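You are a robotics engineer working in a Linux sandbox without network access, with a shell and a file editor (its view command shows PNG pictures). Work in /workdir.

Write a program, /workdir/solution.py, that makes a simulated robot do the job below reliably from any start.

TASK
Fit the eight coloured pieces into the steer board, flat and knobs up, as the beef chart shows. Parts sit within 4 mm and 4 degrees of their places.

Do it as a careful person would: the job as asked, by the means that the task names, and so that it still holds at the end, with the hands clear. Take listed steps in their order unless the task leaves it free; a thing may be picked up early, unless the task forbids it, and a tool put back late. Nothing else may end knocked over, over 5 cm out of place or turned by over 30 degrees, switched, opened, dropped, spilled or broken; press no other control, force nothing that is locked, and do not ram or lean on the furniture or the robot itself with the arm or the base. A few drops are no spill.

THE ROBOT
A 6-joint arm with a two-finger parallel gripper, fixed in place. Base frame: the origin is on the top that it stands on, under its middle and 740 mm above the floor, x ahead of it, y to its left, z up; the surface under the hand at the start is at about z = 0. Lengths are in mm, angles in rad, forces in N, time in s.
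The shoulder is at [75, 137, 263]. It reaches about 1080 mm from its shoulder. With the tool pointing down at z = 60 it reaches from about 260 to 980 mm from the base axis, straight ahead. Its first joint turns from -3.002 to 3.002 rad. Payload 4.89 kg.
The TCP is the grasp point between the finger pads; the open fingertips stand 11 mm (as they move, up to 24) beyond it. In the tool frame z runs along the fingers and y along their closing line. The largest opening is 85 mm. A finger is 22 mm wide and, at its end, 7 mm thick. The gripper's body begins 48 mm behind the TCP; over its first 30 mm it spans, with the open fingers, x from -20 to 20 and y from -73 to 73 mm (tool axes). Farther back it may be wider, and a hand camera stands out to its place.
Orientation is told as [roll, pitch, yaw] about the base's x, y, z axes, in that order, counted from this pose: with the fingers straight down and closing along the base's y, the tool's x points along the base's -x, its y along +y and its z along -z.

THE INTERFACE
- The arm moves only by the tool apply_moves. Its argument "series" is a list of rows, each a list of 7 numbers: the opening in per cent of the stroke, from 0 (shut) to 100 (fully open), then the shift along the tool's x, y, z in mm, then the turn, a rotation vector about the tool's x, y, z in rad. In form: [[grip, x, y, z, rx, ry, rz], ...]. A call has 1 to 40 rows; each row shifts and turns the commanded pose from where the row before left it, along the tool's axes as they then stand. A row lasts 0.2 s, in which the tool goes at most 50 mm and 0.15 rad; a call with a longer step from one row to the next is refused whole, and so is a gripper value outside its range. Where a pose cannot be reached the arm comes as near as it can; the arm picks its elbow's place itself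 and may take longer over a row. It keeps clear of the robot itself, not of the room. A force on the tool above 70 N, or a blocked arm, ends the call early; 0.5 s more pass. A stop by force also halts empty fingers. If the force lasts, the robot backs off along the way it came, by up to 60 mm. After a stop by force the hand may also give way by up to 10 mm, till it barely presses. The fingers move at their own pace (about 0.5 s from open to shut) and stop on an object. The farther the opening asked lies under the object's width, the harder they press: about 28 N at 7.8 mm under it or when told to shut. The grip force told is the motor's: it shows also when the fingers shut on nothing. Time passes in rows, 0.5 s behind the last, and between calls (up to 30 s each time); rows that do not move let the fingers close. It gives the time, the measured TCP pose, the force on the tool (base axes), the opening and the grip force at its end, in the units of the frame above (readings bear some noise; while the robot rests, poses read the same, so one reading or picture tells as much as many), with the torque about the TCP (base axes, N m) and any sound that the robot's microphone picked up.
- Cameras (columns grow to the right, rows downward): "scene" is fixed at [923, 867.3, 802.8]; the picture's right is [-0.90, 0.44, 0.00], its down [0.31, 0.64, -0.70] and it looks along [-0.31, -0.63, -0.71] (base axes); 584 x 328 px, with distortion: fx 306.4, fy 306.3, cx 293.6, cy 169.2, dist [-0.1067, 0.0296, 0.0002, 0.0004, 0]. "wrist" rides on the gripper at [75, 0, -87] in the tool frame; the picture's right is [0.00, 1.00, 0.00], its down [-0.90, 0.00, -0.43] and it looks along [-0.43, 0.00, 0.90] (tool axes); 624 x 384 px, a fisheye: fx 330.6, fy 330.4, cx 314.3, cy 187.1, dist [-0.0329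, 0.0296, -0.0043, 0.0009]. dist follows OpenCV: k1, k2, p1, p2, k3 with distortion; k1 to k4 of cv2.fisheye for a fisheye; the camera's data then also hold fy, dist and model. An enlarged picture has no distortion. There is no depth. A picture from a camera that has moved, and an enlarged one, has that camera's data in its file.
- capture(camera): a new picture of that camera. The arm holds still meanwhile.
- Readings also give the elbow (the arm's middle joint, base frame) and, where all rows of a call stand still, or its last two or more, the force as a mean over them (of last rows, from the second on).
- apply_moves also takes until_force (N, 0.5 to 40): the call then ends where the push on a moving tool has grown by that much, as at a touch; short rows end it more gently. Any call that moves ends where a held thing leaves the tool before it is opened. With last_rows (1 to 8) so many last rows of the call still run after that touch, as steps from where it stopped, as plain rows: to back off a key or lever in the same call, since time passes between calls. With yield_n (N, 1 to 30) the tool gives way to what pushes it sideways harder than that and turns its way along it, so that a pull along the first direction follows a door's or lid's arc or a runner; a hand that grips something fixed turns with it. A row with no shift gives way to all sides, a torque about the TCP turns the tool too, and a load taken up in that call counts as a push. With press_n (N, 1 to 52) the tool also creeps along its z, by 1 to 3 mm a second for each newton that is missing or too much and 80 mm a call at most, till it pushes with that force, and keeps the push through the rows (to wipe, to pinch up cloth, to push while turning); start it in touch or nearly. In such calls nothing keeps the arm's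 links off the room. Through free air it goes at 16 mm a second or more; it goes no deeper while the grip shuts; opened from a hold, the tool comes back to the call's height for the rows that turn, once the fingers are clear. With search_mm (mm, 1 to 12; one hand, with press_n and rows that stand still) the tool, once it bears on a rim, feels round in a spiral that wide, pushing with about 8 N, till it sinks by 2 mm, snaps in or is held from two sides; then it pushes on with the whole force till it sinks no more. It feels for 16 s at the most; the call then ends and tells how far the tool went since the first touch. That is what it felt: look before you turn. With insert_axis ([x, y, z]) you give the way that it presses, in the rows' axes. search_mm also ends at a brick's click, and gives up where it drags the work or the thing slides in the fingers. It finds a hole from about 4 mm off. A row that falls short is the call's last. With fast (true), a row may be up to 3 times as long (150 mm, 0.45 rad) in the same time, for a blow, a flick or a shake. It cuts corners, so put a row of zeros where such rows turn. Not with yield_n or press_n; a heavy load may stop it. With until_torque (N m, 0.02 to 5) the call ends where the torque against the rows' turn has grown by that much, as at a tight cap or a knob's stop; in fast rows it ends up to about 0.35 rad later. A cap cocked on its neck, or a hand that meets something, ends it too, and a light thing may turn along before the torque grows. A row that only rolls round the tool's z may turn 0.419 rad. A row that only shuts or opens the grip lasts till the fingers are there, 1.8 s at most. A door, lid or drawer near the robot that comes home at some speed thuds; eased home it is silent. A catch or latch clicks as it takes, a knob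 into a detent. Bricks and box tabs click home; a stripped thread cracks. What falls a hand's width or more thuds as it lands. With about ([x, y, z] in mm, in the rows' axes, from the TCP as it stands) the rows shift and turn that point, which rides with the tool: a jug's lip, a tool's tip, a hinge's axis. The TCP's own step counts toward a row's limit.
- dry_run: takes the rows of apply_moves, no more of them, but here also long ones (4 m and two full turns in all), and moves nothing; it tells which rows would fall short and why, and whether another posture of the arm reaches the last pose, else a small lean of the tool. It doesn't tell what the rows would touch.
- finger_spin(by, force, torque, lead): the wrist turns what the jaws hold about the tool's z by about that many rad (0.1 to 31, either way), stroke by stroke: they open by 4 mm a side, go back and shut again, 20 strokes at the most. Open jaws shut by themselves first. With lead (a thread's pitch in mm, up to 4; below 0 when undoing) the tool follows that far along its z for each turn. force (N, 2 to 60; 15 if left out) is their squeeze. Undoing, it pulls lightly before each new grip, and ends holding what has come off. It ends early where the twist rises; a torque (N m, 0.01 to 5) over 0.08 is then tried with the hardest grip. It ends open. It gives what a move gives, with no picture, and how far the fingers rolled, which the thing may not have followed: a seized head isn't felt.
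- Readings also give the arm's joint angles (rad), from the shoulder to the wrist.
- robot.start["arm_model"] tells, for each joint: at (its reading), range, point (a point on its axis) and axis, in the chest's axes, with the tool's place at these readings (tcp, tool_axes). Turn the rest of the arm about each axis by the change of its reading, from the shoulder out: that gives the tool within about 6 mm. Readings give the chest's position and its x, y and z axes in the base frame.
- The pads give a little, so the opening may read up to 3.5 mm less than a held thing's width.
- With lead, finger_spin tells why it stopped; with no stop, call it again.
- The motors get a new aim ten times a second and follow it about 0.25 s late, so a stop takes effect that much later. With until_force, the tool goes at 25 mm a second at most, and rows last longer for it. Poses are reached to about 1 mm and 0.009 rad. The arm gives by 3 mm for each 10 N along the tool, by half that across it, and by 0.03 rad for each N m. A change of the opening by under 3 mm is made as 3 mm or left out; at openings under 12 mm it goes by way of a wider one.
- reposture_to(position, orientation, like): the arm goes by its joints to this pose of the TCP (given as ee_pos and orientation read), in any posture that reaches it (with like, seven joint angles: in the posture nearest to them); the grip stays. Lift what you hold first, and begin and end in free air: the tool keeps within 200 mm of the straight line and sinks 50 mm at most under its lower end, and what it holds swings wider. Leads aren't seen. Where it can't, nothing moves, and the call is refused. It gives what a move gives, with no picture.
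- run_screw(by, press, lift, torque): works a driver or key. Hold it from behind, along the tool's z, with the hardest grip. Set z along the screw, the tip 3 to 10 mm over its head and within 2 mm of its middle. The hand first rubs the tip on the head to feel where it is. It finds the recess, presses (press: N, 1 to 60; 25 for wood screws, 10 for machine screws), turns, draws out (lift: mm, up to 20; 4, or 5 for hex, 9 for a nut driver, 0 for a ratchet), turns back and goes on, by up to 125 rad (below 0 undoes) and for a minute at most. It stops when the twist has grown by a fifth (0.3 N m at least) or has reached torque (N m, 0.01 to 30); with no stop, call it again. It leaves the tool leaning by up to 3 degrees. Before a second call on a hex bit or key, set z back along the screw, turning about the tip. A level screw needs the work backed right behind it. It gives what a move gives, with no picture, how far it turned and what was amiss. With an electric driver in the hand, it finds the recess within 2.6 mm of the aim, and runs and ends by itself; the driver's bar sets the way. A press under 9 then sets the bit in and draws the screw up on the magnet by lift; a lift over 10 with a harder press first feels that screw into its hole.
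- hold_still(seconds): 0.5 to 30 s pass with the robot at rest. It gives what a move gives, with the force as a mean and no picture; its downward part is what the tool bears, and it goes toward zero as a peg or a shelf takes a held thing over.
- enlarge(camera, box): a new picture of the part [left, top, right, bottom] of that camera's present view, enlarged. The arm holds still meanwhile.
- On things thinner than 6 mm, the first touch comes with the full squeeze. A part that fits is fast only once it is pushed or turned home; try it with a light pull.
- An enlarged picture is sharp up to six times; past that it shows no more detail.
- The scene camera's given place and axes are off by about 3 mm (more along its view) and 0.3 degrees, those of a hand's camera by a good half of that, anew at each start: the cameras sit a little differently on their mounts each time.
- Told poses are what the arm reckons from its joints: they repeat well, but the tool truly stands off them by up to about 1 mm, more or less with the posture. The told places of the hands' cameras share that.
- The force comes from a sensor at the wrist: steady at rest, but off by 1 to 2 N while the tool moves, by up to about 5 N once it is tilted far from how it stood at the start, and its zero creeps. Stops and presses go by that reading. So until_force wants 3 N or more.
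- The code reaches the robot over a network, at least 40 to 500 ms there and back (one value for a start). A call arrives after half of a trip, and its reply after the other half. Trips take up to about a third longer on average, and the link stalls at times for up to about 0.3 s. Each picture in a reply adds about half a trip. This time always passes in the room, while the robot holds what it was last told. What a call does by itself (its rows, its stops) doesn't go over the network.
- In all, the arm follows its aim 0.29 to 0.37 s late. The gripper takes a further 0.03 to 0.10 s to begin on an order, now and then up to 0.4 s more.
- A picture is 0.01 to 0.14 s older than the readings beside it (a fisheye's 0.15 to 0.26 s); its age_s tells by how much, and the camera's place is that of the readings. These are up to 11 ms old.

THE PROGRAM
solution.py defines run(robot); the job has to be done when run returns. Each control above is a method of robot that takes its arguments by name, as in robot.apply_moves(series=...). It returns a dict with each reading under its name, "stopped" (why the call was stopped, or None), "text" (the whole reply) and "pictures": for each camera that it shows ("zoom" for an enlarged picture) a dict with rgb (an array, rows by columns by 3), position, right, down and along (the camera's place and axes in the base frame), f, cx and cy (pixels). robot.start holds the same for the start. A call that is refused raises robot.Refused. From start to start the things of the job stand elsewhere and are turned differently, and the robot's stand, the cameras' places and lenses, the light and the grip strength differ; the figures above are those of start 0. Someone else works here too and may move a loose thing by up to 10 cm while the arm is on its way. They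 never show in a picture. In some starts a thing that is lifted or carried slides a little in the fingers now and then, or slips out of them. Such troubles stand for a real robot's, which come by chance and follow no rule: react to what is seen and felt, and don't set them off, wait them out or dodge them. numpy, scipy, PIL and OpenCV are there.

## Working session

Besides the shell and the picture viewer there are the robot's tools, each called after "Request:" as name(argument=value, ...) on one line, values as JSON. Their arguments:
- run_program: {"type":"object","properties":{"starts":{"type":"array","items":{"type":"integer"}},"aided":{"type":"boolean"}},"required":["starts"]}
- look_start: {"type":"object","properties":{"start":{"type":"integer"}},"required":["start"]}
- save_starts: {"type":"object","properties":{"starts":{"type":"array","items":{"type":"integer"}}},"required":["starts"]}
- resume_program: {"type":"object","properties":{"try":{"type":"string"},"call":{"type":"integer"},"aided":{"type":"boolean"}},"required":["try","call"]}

Start 0 reads:
time: 0.0
ee_pos: [622.5, 72.8, 328.5]
orientation: [0.0, 0.0, 0.0]
wrist_force: [0.0, 0.0, 0.0]
torque: [0.0, 0.0, 0.0]
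width: 85.0
grip_force: 0.0
joint angles: [-0.11, 0.178, 0.0, 1.679, 1.857, 1.571, -0.11]
elbow: [134.9, -1.0, 681.0]
chest position: [-0.0, -0.1, 263.0]
chest axes: [[1.0, -0.0002, 0.0], [0.0002, 1.0, 0.0], [0.0, 0.0, 1.0]]
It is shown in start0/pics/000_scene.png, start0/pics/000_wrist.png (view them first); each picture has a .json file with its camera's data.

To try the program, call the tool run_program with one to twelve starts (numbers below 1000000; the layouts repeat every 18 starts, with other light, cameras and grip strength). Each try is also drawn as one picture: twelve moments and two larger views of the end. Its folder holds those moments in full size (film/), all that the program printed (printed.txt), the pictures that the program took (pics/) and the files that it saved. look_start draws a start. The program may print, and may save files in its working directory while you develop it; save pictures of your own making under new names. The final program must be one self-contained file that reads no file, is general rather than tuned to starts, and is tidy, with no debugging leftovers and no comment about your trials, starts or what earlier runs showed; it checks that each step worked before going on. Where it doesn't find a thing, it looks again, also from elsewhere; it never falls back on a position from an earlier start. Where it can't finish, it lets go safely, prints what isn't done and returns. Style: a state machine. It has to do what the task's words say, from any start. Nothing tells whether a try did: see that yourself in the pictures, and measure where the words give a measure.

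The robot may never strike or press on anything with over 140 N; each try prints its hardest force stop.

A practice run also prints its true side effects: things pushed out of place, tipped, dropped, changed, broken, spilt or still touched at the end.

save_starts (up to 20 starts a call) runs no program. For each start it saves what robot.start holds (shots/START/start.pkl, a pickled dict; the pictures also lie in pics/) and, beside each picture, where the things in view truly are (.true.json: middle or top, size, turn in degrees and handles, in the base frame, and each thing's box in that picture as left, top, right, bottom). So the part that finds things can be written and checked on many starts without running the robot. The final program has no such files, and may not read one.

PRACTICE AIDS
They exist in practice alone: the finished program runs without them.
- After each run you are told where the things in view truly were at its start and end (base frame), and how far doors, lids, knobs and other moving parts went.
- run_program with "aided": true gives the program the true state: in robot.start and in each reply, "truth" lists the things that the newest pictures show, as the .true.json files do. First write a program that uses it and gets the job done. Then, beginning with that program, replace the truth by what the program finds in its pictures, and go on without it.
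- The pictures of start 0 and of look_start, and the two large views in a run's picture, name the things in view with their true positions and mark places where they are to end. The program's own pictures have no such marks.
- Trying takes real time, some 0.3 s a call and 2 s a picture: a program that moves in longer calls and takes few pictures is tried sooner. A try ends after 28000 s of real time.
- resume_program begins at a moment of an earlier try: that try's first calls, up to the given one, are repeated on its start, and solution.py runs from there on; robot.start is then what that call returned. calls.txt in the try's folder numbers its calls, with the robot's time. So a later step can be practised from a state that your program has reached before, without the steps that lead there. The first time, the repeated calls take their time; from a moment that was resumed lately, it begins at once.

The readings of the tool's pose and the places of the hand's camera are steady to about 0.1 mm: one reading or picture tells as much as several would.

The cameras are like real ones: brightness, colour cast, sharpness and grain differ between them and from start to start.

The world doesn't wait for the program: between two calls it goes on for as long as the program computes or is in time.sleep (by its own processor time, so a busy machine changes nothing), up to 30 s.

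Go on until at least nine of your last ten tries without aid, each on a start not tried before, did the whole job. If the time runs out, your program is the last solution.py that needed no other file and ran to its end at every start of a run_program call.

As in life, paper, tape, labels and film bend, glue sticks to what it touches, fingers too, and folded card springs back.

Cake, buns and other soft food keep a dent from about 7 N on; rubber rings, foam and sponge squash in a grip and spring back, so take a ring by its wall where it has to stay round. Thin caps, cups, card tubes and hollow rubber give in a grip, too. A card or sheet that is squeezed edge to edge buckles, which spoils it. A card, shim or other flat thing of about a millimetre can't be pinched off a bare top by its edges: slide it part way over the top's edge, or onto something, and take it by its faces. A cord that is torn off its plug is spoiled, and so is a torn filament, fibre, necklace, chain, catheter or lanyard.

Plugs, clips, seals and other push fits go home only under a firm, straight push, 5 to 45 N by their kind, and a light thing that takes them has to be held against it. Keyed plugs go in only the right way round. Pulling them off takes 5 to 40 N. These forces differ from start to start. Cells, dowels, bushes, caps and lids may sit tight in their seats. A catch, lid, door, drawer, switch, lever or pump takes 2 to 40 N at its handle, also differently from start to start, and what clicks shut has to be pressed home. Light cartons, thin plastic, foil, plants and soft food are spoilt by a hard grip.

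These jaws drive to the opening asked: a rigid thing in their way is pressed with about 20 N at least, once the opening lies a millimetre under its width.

```bash
cd /workdir; ls -laR . | head -50; cat start0/pics/*.json; nproc; free -g; python3 -c "import cv2, scipy, numpy; print(cv2.__version__, scipy.__version__, numpy.__version__)"
```

```text
.:
total 16
drwxr-xr-x  4 agent agent 4096 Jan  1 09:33 .
drwxr-xr-x 22 root  root  4096 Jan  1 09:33 ..
drwxr-xr-x  2 agent agent 4096 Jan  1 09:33 pics
drwxr-xr-x  3 agent agent 4096 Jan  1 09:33 start0

./pics:
total 8
drwxr-xr-x 2 agent agent 4096 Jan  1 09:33 .
drwxr-xr-x 4 agent agent 4096 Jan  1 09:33 ..

./start0:
total 12
drwxr-xr-x 3 agent agent 4096 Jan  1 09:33 .
drwxr-xr-x 4 agent agent 4096 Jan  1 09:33 ..
drwxr-xr-x 2 agent agent 4096 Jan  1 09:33 pics

./start0/pics:
total 624
drwxr-xr-x 2 agent agent   4096 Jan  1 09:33 .
drwxr-xr-x 3 agent agent   4096 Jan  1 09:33 ..
-rw-r--r-- 1 agent agent    272 Jan  1  1970 000_scene.json
-rw-r--r-- 1 agent agent 288771 Jan  1  1970 000_scene.png
-rw-r--r-- 1 agent agent    267 Jan  1  1970 000_wrist.json
-rw-r--r-- 1 agent agent 331671 Jan  1  1970 000_wrist.png
{"position": [923.0, 867.3, 802.8], "right": [-0.8983, 0.4394, 0.0], "down": [0.3128, 0.6396, -0.7021], "along": [-0.3085, -0.6307, -0.712], "f": 306.4, "cx": 293.6, "cy": 169.2, "fy": 306.3, "dist": [-0.1067, 0.0296, 0.0002, 0.0004, 0], "model": "radial", "age_s": 0.078}{"position": [546.9, 73.0, 416.0], "right": [0.0022, 1.0, 0.0004], "down": [0.903, -0.0022, 0.4296], "along": [0.4296, -0.0006, -0.903], "f": 330.6, "cx": 314.3, "cy": 187.1, "fy": 330.4, "dist": [-0.0329, 0.0296, -0.0043, 0.0009], "model": "fisheye", "age_s": 0.186}2
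               total        used        free      shared  buff/cache   available
Mem:               3           0           3           0           0           3
Swap:              0           0           0
4.12.0 1.16.1 2.3.5
```

View /workdir/start0/pics/000_scene.png

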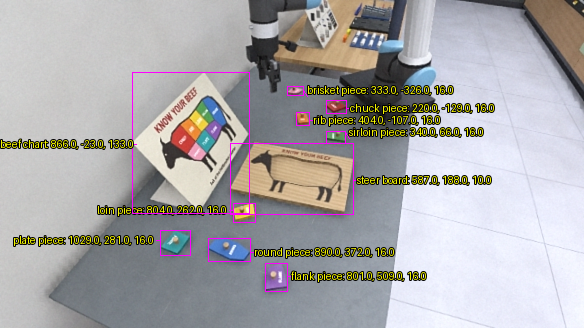

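View /workdir/start0/pics/000_wrist.png

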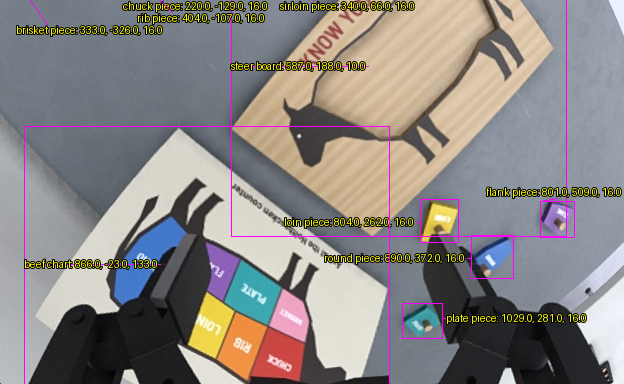

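Request:
save_starts(starts=[0,1,2,3,4,5,6,7,8,9,10,11,12,13,14,15,16,17])

```text
shots/0: start.pkl, pics/000_scene.true.json, pics/000_wrist.true.json
shots/1: start.pkl, pics/000_scene.true.json, pics/000_wrist.true.json
shots/2: start.pkl, pics/000_scene.true.json, pics/000_wrist.true.json
shots/3: start.pkl, pics/000_scene.true.json, pics/000_wrist.true.json
shots/4: start.pkl, pics/000_scene.true.json, pics/000_wrist.true.json
shots/5: start.pkl, pics/000_scene.true.json, pics/000_wrist.true.json
shots/6: start.pkl, pics/000_scene.true.json, pics/000_wrist.true.json
shots/7: start.pkl, pics/000_scene.true.json, pics/000_wrist.true.json
shots/8: start.pkl, pics/000_scene.true.json, pics/000_wrist.true.json
shots/9: start.pkl, pics/000_scene.true.json, pics/000_wrist.true.json
shots/10: start.pkl, pics/000_scene.true.json, pics/000_wrist.true.json
shots/11: start.pkl, pics/000_scene.true.json, pics/000_wrist.true.json
shots/12: start.pkl, pics/000_scene.true.json, pics/000_wrist.true.json
shots/13: start.pkl, pics/000_scene.true.json, pics/000_wrist.true.json
shots/14: start.pkl, pics/000_scene.true.json, pics/000_wrist.true.json
shots/15: start.pkl, pics/000_scene.true.json, pics/000_wrist.true.json
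shots/16: start.pkl, pics/000_scene.true.json, pics/000_wrist.true.json
shots/17: start.pkl, pics/000_scene.true.json, pics/000_wrist.true.json
```

```bash
cd /workdir; ls -R shots/0; cat shots/0/pics/000_scene.true.json; echo; python3 -c "
import pickle
d=pickle.load(open('shots/0/start.pkl','rb'))
for k,v in d.items():
    if k=='pictures':
        for c,p in v.items():
            print(c,{a:(b if a!='rgb' else b.shape) for a,b in p.items()})
    else: print(k,repr(v))
"
```

```text
shots/0:
pics
start.pkl

shots/0/pics:
000_scene.json
000_scene.png
000_scene.true.json
000_wrist.json
000_wrist.png
000_wrist.true.json
{"time_s": 0.0, "things": [{"name": "steer board", "centre": [587.0, 188.0, 10.0], "size": [390.0, 250.0, 20.0], "yaw": 140.0, "tilt": 0, "foot_top_z": [0.0, 20.0], "box": [230, 143, 353, 214]}, {"name": "chuck piece", "centre": [220.0, -129.0, 16.0], "size": [74.0, 77.0, 32.0], "yaw": 91.0, "tilt": 0, "foot_top_z": [0.0, 32.0], "box": [326, 100, 346, 113]}, {"name": "rib piece", "centre": [404.0, -107.0, 16.0], "size": [50.0, 73.0, 32.0], "yaw": 159.0, "tilt": 0, "foot_top_z": [0.0, 32.0], "box": [296, 112, 309, 125]}, {"name": "loin piece", "centre": [804.0, 262.0, 16.0], "size": [52.0, 66.0, 32.0], "yaw": -102.0, "tilt": 0, "foot_top_z": [0.0, 32.0], "box": [233, 203, 255, 222]}, {"name": "sirloin piece", "centre": [340.0, 66.0, 16.0], "size": [50.0, 78.0, 32.0], "yaw": 58.0, "tilt": 0, "foot_top_z": [0.0, 32.0], "box": [326, 131, 345, 143]}, {"name": "round piece", "centre": [890.0, 372.0, 16.0], "size": [57.0, 122.0, 32.0], "yaw": -135.0, "tilt": 0, "foot_top_z": [0.0, 32.0], "box": [208, 238, 250, 261]}, {"name": "flank piece", "centre": [801.0, 509.0, 16.0], "size": [73.0, 58.0, 32.0], "yaw": -114.0, "tilt": 0, "foot_top_z": [0.0, 32.0], "box": [265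, 263, 287, 291]}, {"name": "plate piece", "centre": [1029.0, 281.0, 16.0], "size": [69.0, 59.0, 32.0], "yaw": 38.0, "tilt": 0, "foot_top_z": [0.0, 32.0], "box": [160, 230, 190, 255]}, {"name": "brisket piece", "centre": [333.0, -326.0, 16.0], "size": [61.0, 54.0, 32.0], "yaw": -148.0, "tilt": 0, "foot_top_z": [0.0, 32.0], "box": [287, 86, 303, 95]}, {"name": "beef chart", "centre": [866.0, -23.0, 133.0], "size": [420.0, 193.0, 265.0], "yaw": -132.0, "tilt": 0, "foot_top_z": [0.0, 265.0], "box": [132, 72, 249, 213]}]}
stopped None
text 'time: 0.0\nee_pos: [622.5, 72.8, 328.5]\norientation: [0.0, 0.0, 0.0]\nwrist_force: [0.0, 0.0, 0.0]\ntorque: [0.0, 0.0, 0.0]\nwidth: 85.0\ngrip_force: 0.0\njoint angles: [-0.11, 0.178, 0.0, 1.679, 1.857, 1.571, -0.11]\nelbow: [134.9, -1.0, 681.0]\nchest position: [-0.0, -0.1, 263.0]\nchest axes: [[1.0, -0.0002, 0.0], [0.0002, 1.0, 0.0], [0.0, 0.0, 1.0]]'
time 0.0
ee_pos [622.5, 72.8, 328.5]
orientation [0.0, 0.0, 0.0]
wrist_force [0.0, 0.0, 0.0]
torque [0.0, 0.0, 0.0]
width 85.0
grip_force 0.0
joint angles [-0.11, 0.178, 0.0, 1.679, 1.857, 1.571, -0.11]
elbow [134.9, -1.0, 681.0]
chest position [-0.0, -0.1, 263.0]
chest axes [[1.0, -0.0002, 0.0], [0.0002, 1.0, 0.0], [0.0, 0.0, 1.0]]
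scene {'position': array([923. , 867.3, 802.8]), 'right': array([-0.8983,  0.4394,  0.    ]), 'down': array([ 0.3128,  0.6396, -0.7021]), 'along': array([-0.3085, -0.6307, -0.712 ]), 'f': 306.4, 'cx': 293.6, 'cy': 169.2, 'fy': 306.3, 'dist': array([-0.1067,  0.0296,  0.0002,  0.0004,  0.    ]), 'model': 'radial', 'age_s': 0.078, 'rgb': (328, 584, 3)}
wrist {'position': array([546.9,  73. , 416. ]), 'right': array([2.2e-03, 1.0e+00, 4.0e-04]), 'down': array([ 0.903 , -0.0022,  0.4296]), 'along': array([ 4.296e-01, -6.000e-04, -9.030e-01]), 'f': 330.6, 'cx': 314.3, 'cy': 187.1, 'fy': 330.4, 'dist': array([-0.0329,  0.0296, -0.0043,  0.0009]), 'model': 'fisheye', 'age_s': 0.186, 'rgb': (384, 624, 3)}
arm_model {'at': [-0.10943, 0.1775, 0.0, 1.67953, 1.85668, 1.57097, -0.10926], 'range': [[-2.96706, 2.96706], [-1.65806, 1.95477], [0.0, 0.0], [0.03491, 2.86234], [-1.15192, 4.76475], [-2.96706, 2.96706], [-3.05433, 3.05433]], 'point': [[60.0, 0.0, 0.0], [75.1, 137.2, 0.0], [75.1, 137.2, 0.0], [135.4, -1.2, 418.4], [509.2, -42.3, 307.7], [523.0, 83.9, 307.7], [622.4, 73.0, 207.6]], 'axis': [[0.0, 0.0, 1.0], [0.1092, 0.994, 0.0], [0.0, 0.0, 0.0], [0.1092, 0.994, 0.0], [-0.1092, -0.994, 0.0], [-0.994, 0.1092, 0.0004], [-0.0004, -0.0001, -1.0]], 'slides': [False, False, False, False, False, False, False], 'tcp': [622.3, 73.0, 65.6], 'tool_axes': [[-1.0, 0.0003, 0.0004], [0.0003, 1.0, -0.0001], [-0.0004, -0.0001, -1.0]]}
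```

```bash
cd /workdir; python3 -c "
import pickle, numpy as np, cv2
for cam in ['scene','wrist']:
  for part in range(2):
    ims=[]
    for s in range(part*9,part*9+9):
        d=pickle.load(open(f'shots/{s}/start.pkl','rb'))
        im=d['pictures'][cam]['rgb'][:,:,::-1].copy()
        cv2.putText(im,str(s),(5,20),0,0.7,(0,0,255),2)
        ims.append(im)
    print([i.shape for i in ims])
    cv2.imwrite(f'pics/all_{cam}_{part}.png',np.vstack([np.hstack(ims[i*3:i*3+3]) for i in range(3)]))
"
```

```text
[(328, 584, 3), (328, 584, 3), (328, 584, 3), (328, 584, 3), (328, 584, 3), (328, 584, 3), (328, 584, 3), (328, 584, 3), (328, 584, 3)]
[(328, 584, 3), (328, 584, 3), (328, 584, 3), (328, 584, 3), (328, 584, 3), (328, 584, 3), (328, 584, 3), (328, 584, 3), (328, 584, 3)]
[(384, 624, 3), (384, 624, 3), (384, 624, 3), (384, 624, 3), (384, 624, 3), (384, 624, 3), (384, 624, 3), (384, 624, 3), (384, 624, 3)]
[(384, 624, 3), (384, 624, 3), (384, 624, 3), (384, 624, 3), (384, 624, 3), (384, 624, 3), (384, 624, 3), (384, 624, 3), (384, 624, 3)]
```

View /workdir/pics/all_scene_0.png

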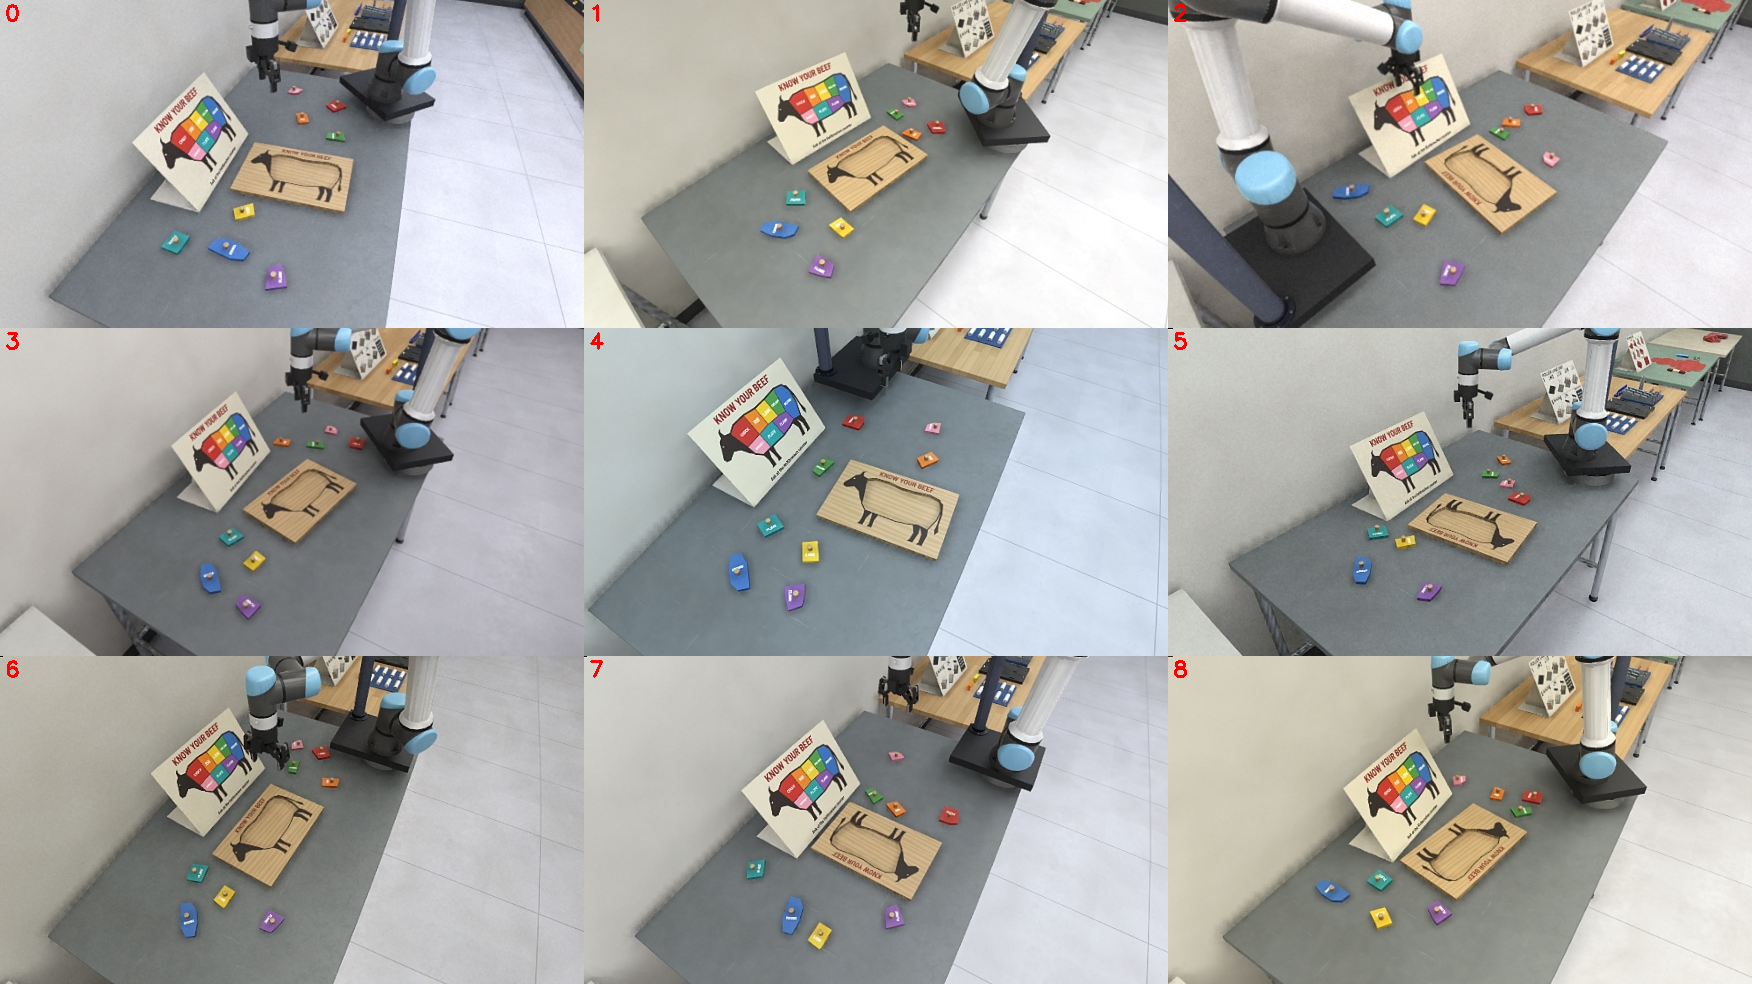

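View /workdir/pics/all_scene_1.png

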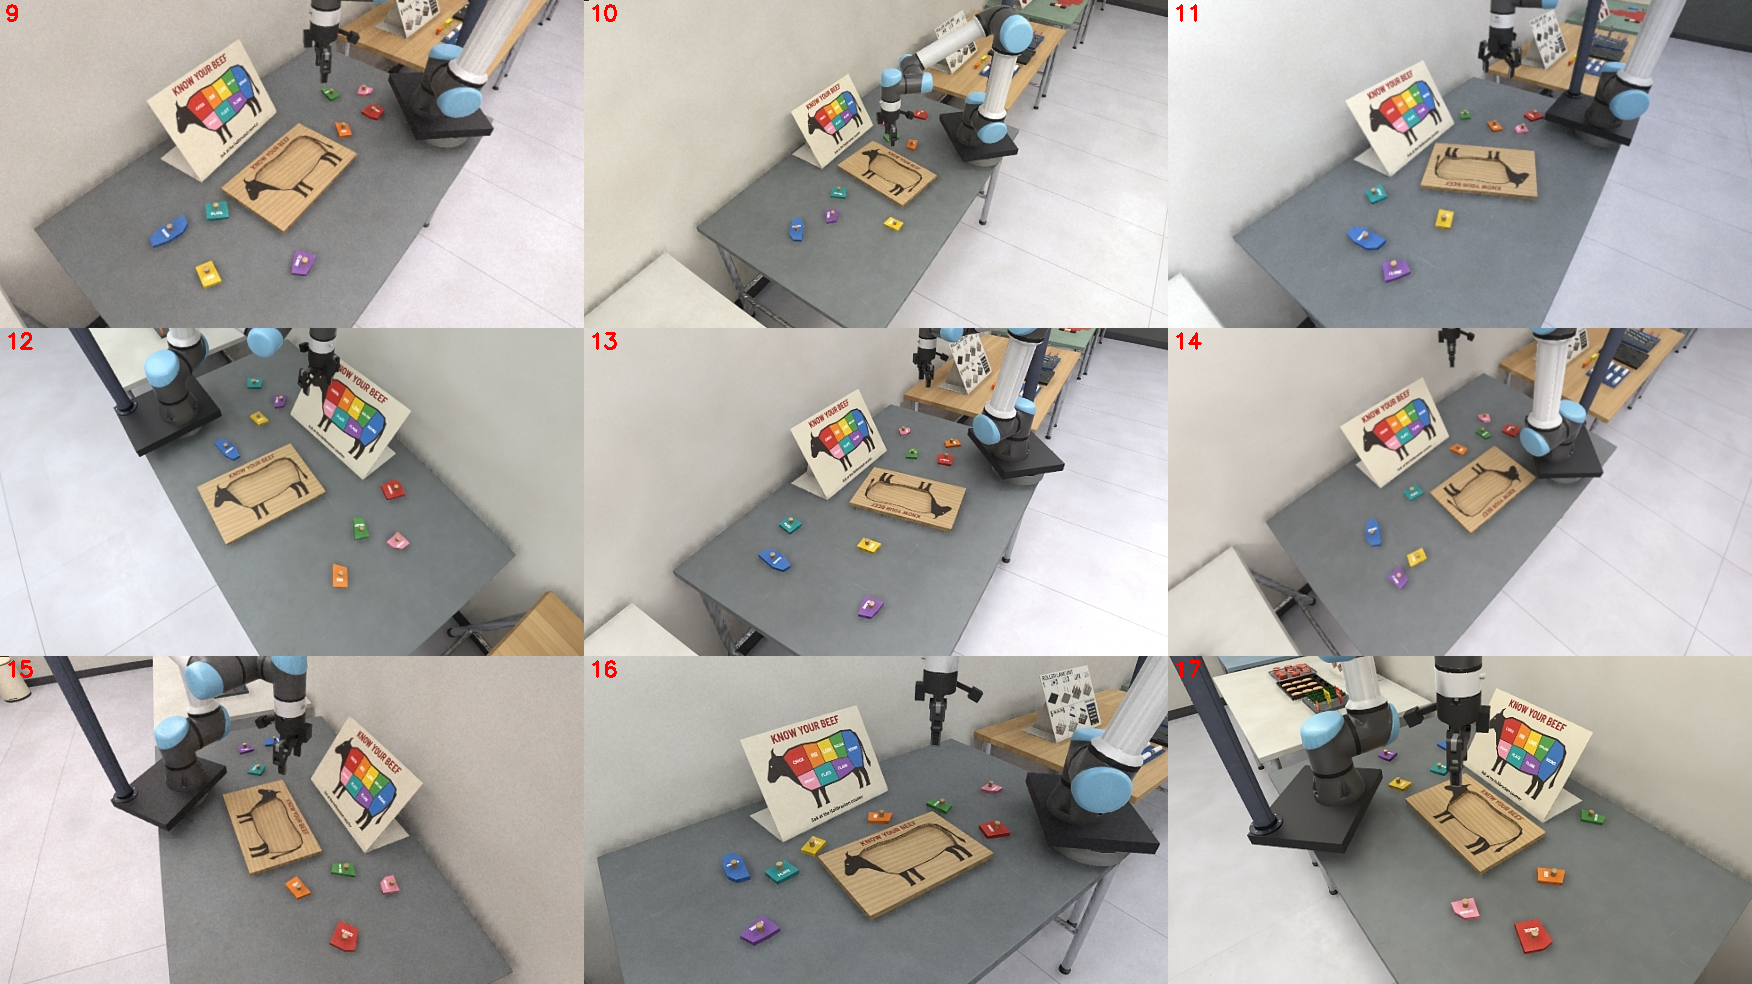

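View /workdir/pics/all_wrist_0.png

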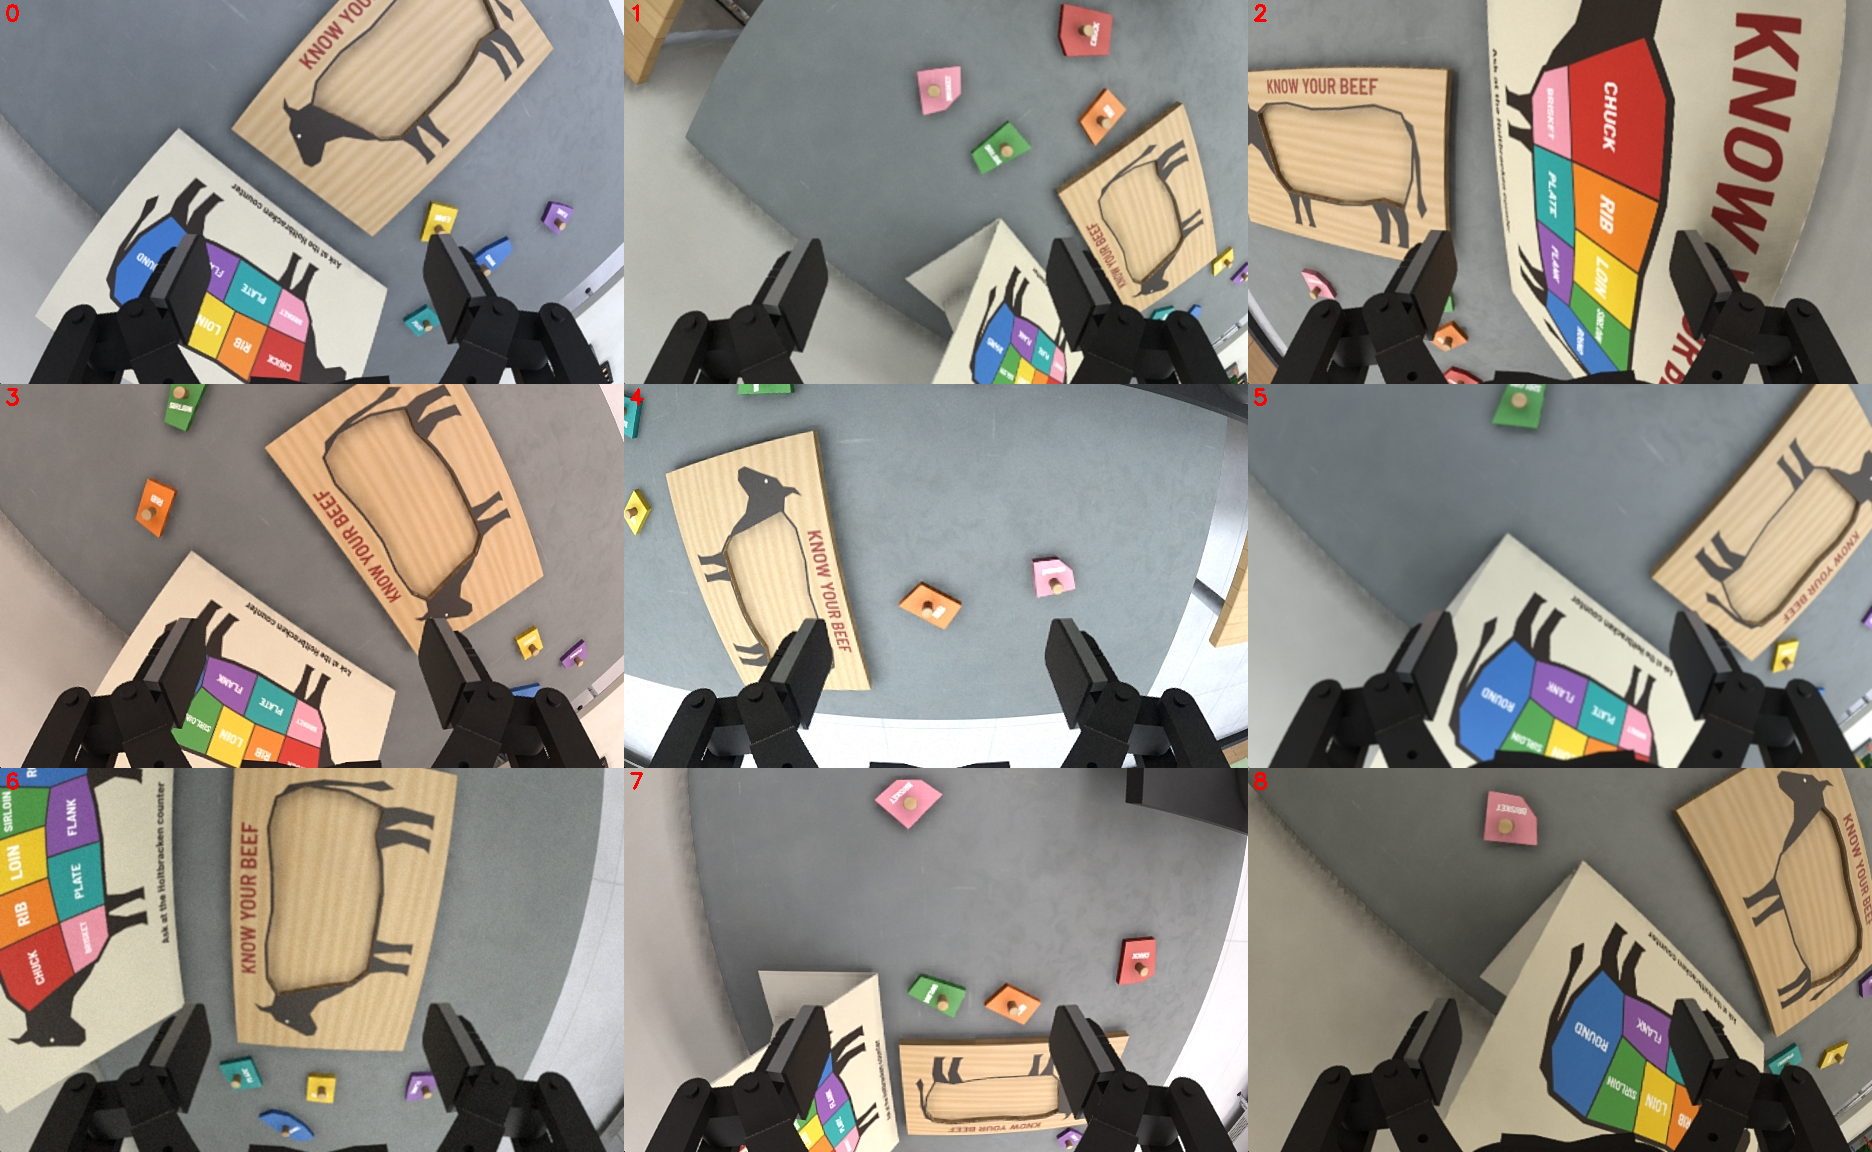

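```bash
cd /workdir; python3 -c "
import json,pickle
for s in range(18):
    t=json.load(open(f'shots/{s}/pics/000_scene.true.json'))['things']
    d=pickle.load(open(f'shots/{s}/start.pkl','rb'))
    print(s,d['ee_pos'],d['orientation'],d['chest position'],d['pictures']['scene']['position'])
    print('   ',' | '.join(f\"{x['name'].split()[0]} {x['centre'][0]:.0f},{x['centre'][1]:.0f},{x['centre'][2]:.0f} y{x['yaw']:.0f} {x['size'][0]:.0f}x{x['size'][1]:.0f}\" for x in t))
"
```

```text
0 [622.5, 72.8, 328.5] [0.0, 0.0, 0.0] [-0.0, -0.1, 263.0] [923.  867.3 802.8]
    steer 587,188,10 y140 390x250 | chuck 220,-129,16 y91 74x77 | rib 404,-107,16 y159 50x73 | loin 804,262,16 y-102 52x66 | sirloin 340,66,16 y58 50x78 | round 890,372,16 y-135 57x122 | flank 801,509,16 y-114 73x58 | plate 1029,281,16 y38 69x59 | brisket 333,-326,16 y-148 61x54 | beef 866,-23,133 y-132 420x193
1 [373.5, -267.1, 340.9] [0.0, 0.0, 0.0] [0.1, 0.1, 263.1] [630.  940.  844.6]
    steer 584,126,10 y-142 390x250 | chuck 277,-73,16 y173 74x77 | rib 390,-36,16 y-131 50x73 | loin 693,398,16 y36 52x66 | sirloin 443,-184,16 y37 50x78 | round 894,387,16 y80 57x122 | flank 751,531,16 y149 73x58 | plate 849,262,16 y176 69x59 | brisket 364,-263,16 y-177 61x54
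2 [578.9, 131.5, 249.3] [0.0, 0.0, -0.002] [0.1, 0.0, 263.0] [  -2.3 -652.2  794.3]
    steer 624,-192,10 y82 390x250 | chuck 1085,-74,16 y36 74x77 | rib 941,-59,16 y33 50x73 | loin 371,-150,16 y102 52x66 | sirloin 853,-66,16 y-175 50x78 | round 272,100,16 y-124 57x122 | flank 284,-344,16 y-157 73x58 | plate 294,-72,16 y-1 69x59 | brisket 852,-296,16 y-93 61x54 | beef 611,157,133 y1 420x193
3 [489.2, -31.5, 327.0] [0.0, 0.0, 0.0] [-0.1, 0.0, 263.1] [ 836.7 1160.  1048.5]
    steer 524,126,10 y-144 390x250 | chuck 185,-160,16 y142 74x77 | rib 509,-250,16 y-122 50x73 | loin 758,376,16 y-57 52x66 | sirloin 370,-194,16 y71 50x78 | round 909,406,16 y10 57x122 | flank 811,533,16 y-57 73x58 | plate 817,251,16 y-154 69x59 | brisket 259,-285,16 y-37 61x54 | beef 785,-105,133 y-130 420x193
4 [287.1, -339.5, 299.5] [0.002, 0.0, 0.0] [0.1, 0.1, 263.0] [  667.5 -1148.1   905.9]
    steer 415,-589,10 y5 390x250 | chuck 114,-294,16 y-90 74x77 | rib 443,-348,16 y145 50x73 | loin 284,-840,16 y31 52x66 | sirloin 133,-549,16 y-2 50x78 | round 138,-994,16 y-127 57x122 | flank 322,-976,16 y-56 73x58 | plate 122,-826,16 y60 69x59 | brisket 400,-183,16 y-81 61x54
5 [549.9, 13.2, 278.5] [0.0, -0.002, 0.002] [-0.0, -0.0, 263.0] [ 761.4 1510.5  874. ]
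    steer 574,339,10 y-38 390x250 | chuck 357,174,16 y43 74x77 | rib 353,-155,16 y-175 50x73 | loin 813,402,16 y-83 52x66 | sirloin 442,-28,16 y-106 50x78 | round 949,526,16 y-176 57x122 | flank 752,645,16 y60 73x58 | plate 909,337,16 y-172 69x59 | brisket 383,58,16 y61 61x54 | beef 811,44,133 y-131 420x193
6 [558.8, -284.5, 299.7] [0.0, 0.0, 0.0] [0.0, -0.1, 262.9] [1181.1  110.9  990. ]
    steer 616,-261,10 y176 390x250 | chuck 132,-263,16 y127 74x77 | rib 287,-153,16 y17 50x73 | loin 915,-275,16 y82 52x66 | sirloin 270,-335,16 y110 50x78 | round 1033,-337,16 y134 57x122 | flank 924,-98,16 y-10 73x58 | plate 884,-409,16 y-168 69x59 | brisket 129,-385,16 y31 61x54 | beef 531,-558,133 y175 420x193
7 [251.4, -419.7, 317.0] [-0.002, 0.0, 0.0] [-0.1, 0.0, 263.0] [1181.6   21.6  936.4]
    steer 636,-285,10 y-90 390x250 | chuck 374,-110,16 y-88 74x77 | rib 443,-309,16 y147 50x73 | loin 996,-275,16 y87 52x66 | sirloin 425,-421,16 y-26 50x78 | round 986,-387,16 y116 57x122 | flank 833,-115,16 y-142 73x58 | plate 921,-599,16 y-144 69x59 | brisket 163,-453,16 y-48 61x54
8 [604.9, -144.2, 268.5] [0.0, 0.0, 0.0] [0.2, -0.1, 262.8] [ 855.  1157.1 1032.4]
    steer 608,188,10 y36 390x250 | chuck 278,-25,16 y54 74x77 | rib 409,-74,16 y144 50x73 | loin 924,412,16 y9 52x66 | sirloin 351,52,16 y-93 50x78 | round 1068,275,16 y47 57x122 | flank 752,429,16 y-69 73x58 | plate 914,266,16 y-54 69x59 | brisket 539,-198,16 y-102 61x54 | beef 796,-29,133 y-131 420x193
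9 [476.7, 75.9, 314.5] [0.0, 0.0, -0.002] [0.0, 0.1, 263.1] [641.3 960.6 884.1]
    steer 570,184,10 y-134 390x250 | chuck 228,-98,16 y-55 74x77 | rib 366,-7,16 y179 50x73 | loin 820,518,16 y-161 52x66 | sirloin 380,-230,16 y28 50x78 | round 939,378,16 y129 57x122 | flank 574,509,16 y63 73x58 | plate 806,315,16 y-177 69x59 | brisket 234,-233,16 y-119 61x54 | beef 806,-29,133 y-128 420x193
10 [492.0, 119.8, 252.0] [0.0, 0.002, -0.002] [-0.1, 0.1, 262.9] [ 811.2 1435.9 1274.8]
    steer 489,59,10 y127 390x250 | chuck 201,-367,16 y50 74x77 | rib 321,-115,16 y-30 50x73 | loin 529,374,16 y40 52x66 | sirloin 404,-194,16 y-81 50x78 | round 916,323,16 y-3 57x122 | flank 772,281,16 y79 73x58 | plate 722,148,16 y162 69x59 | brisket 401,-330,16 y59 61x54 | beef 695,-245,133 y-136 420x193
11 [375.6, -334.2, 324.0] [-0.002, 0.0, 0.0] [-0.0, -0.1, 263.0] [1255.5  107.   720.1]
    steer 512,-304,10 y-64 390x250 | chuck 42,-303,16 y58 74x77 | rib 226,-405,16 y137 50x73 | loin 777,-277,16 y-70 52x66 | sirloin 212,-570,16 y-51 50x78 | round 965,-426,16 y9 57x122 | flank 991,-280,16 y137 73x58 | plate 817,-532,16 y-116 69x59 | brisket 182,-301,16 y41 61x54 | beef 514,-659,133 y-178 420x193
12 [407.2, 390.3, 273.7] [0.0, 0.0, 0.002] [-0.1, 0.1, 262.9] [1008.  -128.6  975.9]
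    steer 495,92,10 y86 390x250 | chuck 760,490,16 y-23 74x77 | rib 899,133,16 y48 50x73 | loin 196,268,16 y89 52x66 | sirloin 809,291,16 y-118 50x78 | round 261,84,16 y101 57x122 | flank 163,391,16 y-40 73x58 | plate 3,362,16 y-129 69x59 | brisket 922,362,16 y91 61x54 | beef 448,504,133 y5 420x193
13 [336.7, -322.7, 295.5] [0.0, 0.0, -0.003] [0.1, -0.0, 263.0] [ 905.1 1223.5  985.5]
    steer 514,84,10 y-35 390x250 | chuck 285,-136,16 y146 74x77 | rib 204,-253,16 y-93 50x73 | loin 718,298,16 y-134 52x66 | sirloin 408,-212,16 y-27 50x78 | round 1029,293,16 y-138 57x122 | flank 771,543,16 y48 73x58 | plate 969,136,16 y124 69x59 | brisket 388,-405,16 y-101 61x54
14 [492.7, -363.1, 303.4] [0.002, 0.0, -0.002] [0.2, -0.1, 263.0] [484.9 776.1 967.5]
    steer 370,120,10 y41 390x250 | chuck 206,-218,16 y53 74x77 | rib 471,-95,16 y-127 50x73 | loin 641,429,16 y112 52x66 | sirloin 347,-197,16 y-140 50x78 | round 818,324,16 y18 57x122 | flank 701,507,16 y128 73x58 | plate 671,142,16 y-146 69x59 | brisket 336,-306,16 y-178 61x54 | beef 734,-104,133 y-135 420x193
15 [503.4, -7.8, 333.8] [0.0, 0.0, 0.0] [-0.0, -0.0, 263.0] [ 813.7 -622.7  850.9]
    steer 401,17,10 y-42 390x250 | chuck 805,-262,16 y176 74x77 | rib 615,-181,16 y-121 50x73 | loin 49,167,16 y-126 52x66 | sirloin 717,-53,16 y-67 50x78 | round 171,493,16 y139 57x122 | flank 77,374,16 y41 73x58 | plate 205,264,16 y-83 69x59 | brisket 866,-42,16 y-59 61x54 | beef 659,252,133 y-40 420x193
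16 [456.8, 60.0, 317.0] [0.0, 0.0, -0.002] [0.1, 0.1, 262.9] [471.6 953.8 660.8]
    steer 507,151,10 y-138 390x250 | chuck 264,-20,16 y108 74x77 | rib 603,-32,16 y90 50x73 | loin 764,133,16 y-20 52x66 | sirloin 424,-128,16 y62 50x78 | round 943,250,16 y44 57x122 | flank 801,441,16 y55 73x58 | plate 815,248,16 y-129 69x59 | brisket 247,-264,16 y-129 61x54 | beef 803,-103,133 y-128 420x193
17 [450.8, -214.9, 346.4] [-0.002, 0.002, 0.0] [-0.0, 0.0, 262.9] [ 525.6 -776.4  703.1]
    steer 456,34,10 y-46 390x250 | chuck 636,-357,16 y-165 74x77 | rib 686,-178,16 y-96 50x73 | loin 188,182,16 y65 52x66 | sirloin 836,77,16 y75 50x78 | round 329,463,16 y57 57x122 | flank 83,376,16 y159 73x58 | plate 314,297,16 y156 69x59 | brisket 473,-305,16 y17 61x54
```

Request:
look_start(start=2)

```text
time: 0.0
ee_pos: [578.9, 131.5, 249.3]
orientation: [0.0, 0.0, -0.002]
wrist_force: [0.0, 0.0, 0.0]
torque: [0.0, 0.0, 0.0]
width: 85.3
grip_force: 0.0
joint angles: [-0.005, 0.178, 0.0, 1.899, 2.077, 1.571, -0.003]
elbow: [135.0, 7.1, 680.9]
chest position: [0.1, 0.0, 263.0]
chest axes: [[1.0, 0.0, 0.0], [0.0, 1.0, 0.0], [0.0, 0.0, 1.0]]
pictures: runs/002_start2/pics/000_scene.png, runs/002_start2/pics/000_wrist.png
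```

Request:
look_start(start=15)

```text
time: 0.0
ee_pos: [503.4, -7.8, 333.8]
orientation: [0.0, 0.0, 0.0]
wrist_force: [0.0, 0.0, 0.0]
torque: [0.0, 0.0, 0.0]
width: 85.1
grip_force: 0.0
joint angles: [-0.325, -0.127, 0.0, 1.979, 1.852, 1.571, -0.325]
elbow: [10.8, 24.1, 685.0]
chest position: [-0.0, -0.0, 263.0]
chest axes: [[1.0, 0.0, 0.0], [0.0, 1.0, 0.0], [0.0, 0.0, 1.0]]
pictures: runs/003_start15/pics/000_scene.png, runs/003_start15/pics/000_wrist.png
```

View /workdir/runs/002_start2/pics/000_scene.png

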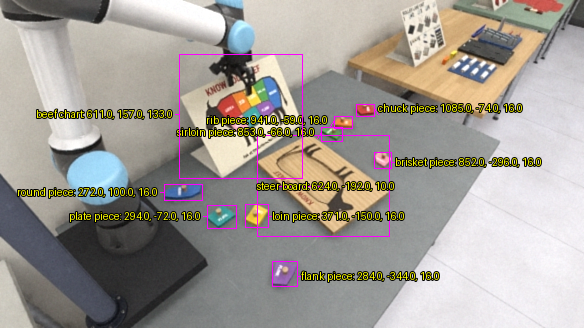

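View /workdir/runs/003_start15/pics/000_scene.png

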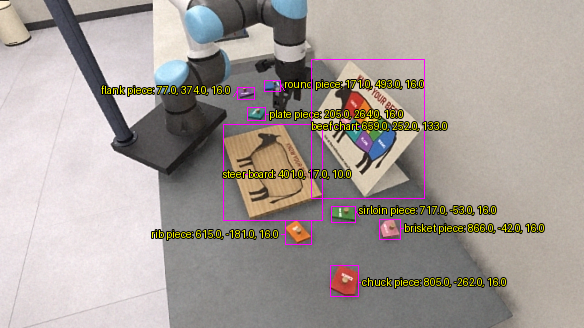

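```bash
mkdir -p /workdir/dev; cd /workdir; cat > dev/base.py <<'EOF'
import numpy as np, cv2, pickle, os, time
from scipy.spatial.transform import Rotation as Rot
DOWN=np.diag([-1.,1,-1])
def pose_of(r):
    return np.array(r['ee_pos'],float), Rot.from_euler('xyz',r['orientation']).as_matrix()@DOWN
def tool(yaw,tilt=0):
    return Rot.from_euler('z',yaw).as_matrix()@Rot.from_euler('y',tilt).as_matrix()@DOWN
def rows_to(p,R,p1,R1,grip,step=45,rs=0.14):
    rv=Rot.from_matrix(R.T@R1).as_rotvec()
    n=int(max(1,np.ceil(np.linalg.norm(p1-p)/step),np.ceil(np.linalg.norm(rv)/rs)))
    rows=[];Rc=R
    for i in range(n):
        rows.append([grip,*(Rc.T@(p1-p)/n),*(rv/n)])
        Rc=Rc@Rot.from_rotvec(rv/n).as_matrix()
    return [[float(x) for x in r] for r in rows]
class Bot:
    def __init__(s,robot):
        s.r=robot; s.last=robot.start; s.grip=100; s.log=[]
    def go(s,p1,R1,step=45,**kw):
        p,R=pose_of(s.last)
        rows=rows_to(p,R,np.array(p1,float),R1,s.grip,step)
        for i in range(0,len(rows),40):
            s.last=s.r.apply_moves(series=rows[i:i+40],**kw)
        p,R=pose_of(s.last)
        print('go',np.round(p1,1),'err',np.round(p-p1,1),np.round(Rot.from_matrix(R@R1.T).as_rotvec(),3),s.last['stopped'],s.last['wrist_force'],list(s.last.get('pictures',{})))
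        return s.last
    def keep(s,name,r):
        s.log.append((name,r)); return r
    def save(s,fn='log.pkl'):
        pickle.dump(s.log,open(fn,'wb'))
EOF
cat > dev/e1.py <<'EOF'
def run(robot):
    b=Bot(robot)
    print(os.getcwd(), os.listdir('.'))
    T={t['name'].split()[0]:t for t in robot.start['truth']} if isinstance(robot.start['truth'],list) else robot.start['truth']
    print(T)
    r=b.keep('scene',robot.enlarge(camera='scene',box=[330,20,460,140]))
    print(r['text'], {k:v for k,v in r['pictures']['zoom'].items() if k!='rgb'}, r['pictures']['zoom']['rgb'].shape)
    b.keep('scene',robot.enlarge(camera='scene',box=[120,60,270,220]))
    c=np.array(T['steer']['centre']); y=np.radians(T['steer']['yaw'])
    for k,yaw in enumerate([y-np.pi/2, y+np.pi/2-2*np.pi]):
        R=tool(yaw,0.44)
        cam=np.array([c[0],c[1],420.])
        p=cam-R@np.array([75,0,-87.])
        r=b.go(p,R)
        print(r['text'])
        r=b.keep('board',robot.capture(camera='wrist'))
        print(r['text'])
        r=b.keep('board',robot.enlarge(camera='wrist',box=[150,85,480,290]))
        print({k:v for k,v in r['pictures']['zoom'].items() if k!='rgb'}, r['pictures']['zoom']['rgb'].shape)
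    print(robot.dry_run(series=[[100,0,0,900,0,0,0]]))
    print(robot.dry_run(series=[[100,0,0,10,0,0,0]]))
    b.save()
EOF
cat dev/base.py dev/e1.py > solution.py
```

```text
(no output)
```

Request:
run_program(starts=[0], aided=true)

```text
start 0: the program ran to its end; ended at 11 s after 10 calls; force stops 0; side effects: none; picture: runs/004_start0/film.png
truly, at the start (base frame, mm): steer board middle [587.0, 188.0, 10.0], turned 140.0 degrees; chuck piece middle [220.0, -129.0, 16.0], turned 91.0 degrees; rib piece middle [404.0, -107.0, 16.0], turned 159.0 degrees; loin piece middle [804.0, 262.0, 16.0], turned -102.0 degrees; sirloin piece middle [340.0, 66.0, 16.0], turned 58.0 degrees; round piece middle [890.0, 372.0, 16.0], turned -135.0 degrees; flank piece middle [801.0, 509.0, 16.0], turned -114.0 degrees; plate piece middle [1029.0, 281.0, 16.0], turned 38.0 degrees; brisket piece middle [333.0, -326.0, 16.0], turned -148.0 degrees; beef chart middle [866.0, -23.0, 133.0], turned -132.0 degrees
truly, at the end (base frame, mm): steer board middle [587.0, 188.0, 10.0], turned 140.0 degrees; chuck piece middle [220.0, -129.0, 16.0], turned 91.0 degrees; rib piece middle [404.0, -107.0, 16.0], turned 159.0 degrees; loin piece middle [804.0, 262.0, 16.0], turned -102.0 degrees; sirloin piece middle [340.0, 66.0, 16.0], turned 58.0 degrees; round piece middle [890.0, 372.0, 16.0], turned -135.0 degrees; flank piece middle [801.0, 509.0, 16.0], turned -114.0 degrees; plate piece middle [1029.0, 281.0, 16.0], turned 38.0 degrees; brisket piece middle [333.0, -326.0, 16.0], turned -148.0 degrees; beef chart middle [866.0, -23.0, 133.0], turned -132.0 degrees
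top_z': [0.0, 32.0]}, {'name': 'loin piece', 'centre': [804.0, 262.0, 16.0], 'size': [52.0, 66.0, 32.0], 'yaw': -102.0, 'tilt': 0, 'foot_top_z': [0.0, 32.0]}, {'name': 'sirloin piece', 'centre': [340.0, 66.0, 16.0], 'size': [50.0, 78.0, 32.0], 'yaw': 58.0, 'tilt': 0, 'foot_top_z': [0.0, 32.0]}, {'name': 'round piece', 'centre': [890.0, 372.0, 16.0], 'size': [57.0, 122.0, 32.0], 'yaw': -135.0, 'tilt': 0, 'foot_top_z': [0.0, 32.0]}, {'name': 'flank piece', 'centre': [801.0, 509.0, 16.0], 'size': [73.0, 58.0, 32.0], 'yaw': -114.0, 'tilt': 0, 'foot_top_z': [0.0, 32.0]}, {'name': 'plate piece', 'centre': [1029.0, 281.0, 16.0], 'size': [69.0, 59.0, 32.0], 'yaw': 38.0, 'tilt': 0, 'foot_top_z': [0.0, 32.0]}, {'name': 'brisket piece', 'centre': [333.0, -326.0, 16.0], 'size': [61.0, 54.0, 32.0], 'yaw': -148.0, 'tilt': 0, 'foot_top_z': [0.0, 32.0]}, {'name': 'beef chart', 'centre': [866.0, -23.0, 133.0], 'size': [420.0, 193.0, 265.0], 'yaw': -132.0, 'tilt': 0, 'foot_top_z': [0.0, 265.0]}], 'pictures': {}}
{'stopped': None, 'text': 'every row is in reach', 'every row is in reach': '', 'truth': [{'name': 'steer board', 'centre': [587.0, 188.0, 10.0], 'size': [390.0, 250.0, 20.0], 'yaw': 140.0, 'tilt': 0, 'foot_top_z': [0.0, 20.0]}, {'name': 'chuck piece', 'centre': [220.0, -129.0, 16.0], 'size': [74.0, 77.0, 32.0], 'yaw': 91.0, 'tilt': 0, 'foot_top_z': [0.0, 32.0]}, {'name': 'rib piece', 'centre': [404.0, -107.0, 16.0], 'size': [50.0, 73.0, 32.0], 'yaw': 159.0, 'tilt': 0, 'foot_top_z': [0.0, 32.0]}, {'name': 'loin piece', 'centre': [804.0, 262.0, 16.0], 'size': [52.0, 66.0, 32.0], 'yaw': -102.0, 'tilt': 0, 'foot_top_z': [0.0, 32.0]}, {'name': 'sirloin piece', 'centre': [340.0, 66.0, 16.0], 'size': [50.0, 78.0, 32.0], 'yaw': 58.0, 'tilt': 0, 'foot_top_z': [0.0, 32.0]}, {'name': 'round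 piece', 'centre': [890.0, 372.0, 16.0], 'size': [57.0, 122.0, 32.0], 'yaw': -135.0, 'tilt': 0, 'foot_top_z': [0.0, 32.0]}, {'name': 'flank piece', 'centre': [801.0, 509.0, 16.0], 'size': [73.0, 58.0, 32.0], 'yaw': -114.0, 'tilt': 0, 'foot_top_z': [0.0, 32.0]}, {'name': 'plate piece', 'centre': [1029.0, 281.0, 16.0], 'size': [69.0, 59.0, 32.0], 'yaw': 38.0, 'tilt': 0, 'foot_top_z': [0.0, 32.0]}, {'name': 'brisket piece', 'centre': [333.0, -326.0, 16.0], 'size': [61.0, 54.0, 32.0], 'yaw': -148.0, 'tilt': 0, 'foot_top_z': [0.0, 32.0]}, {'name': 'beef chart', 'centre': [866.0, -23.0, 133.0], 'size': [420.0, 193.0, 265.0], 'yaw': -132.0, 'tilt': 0, 'foot_top_z': [0.0, 265.0]}], 'pictures': {}}
```

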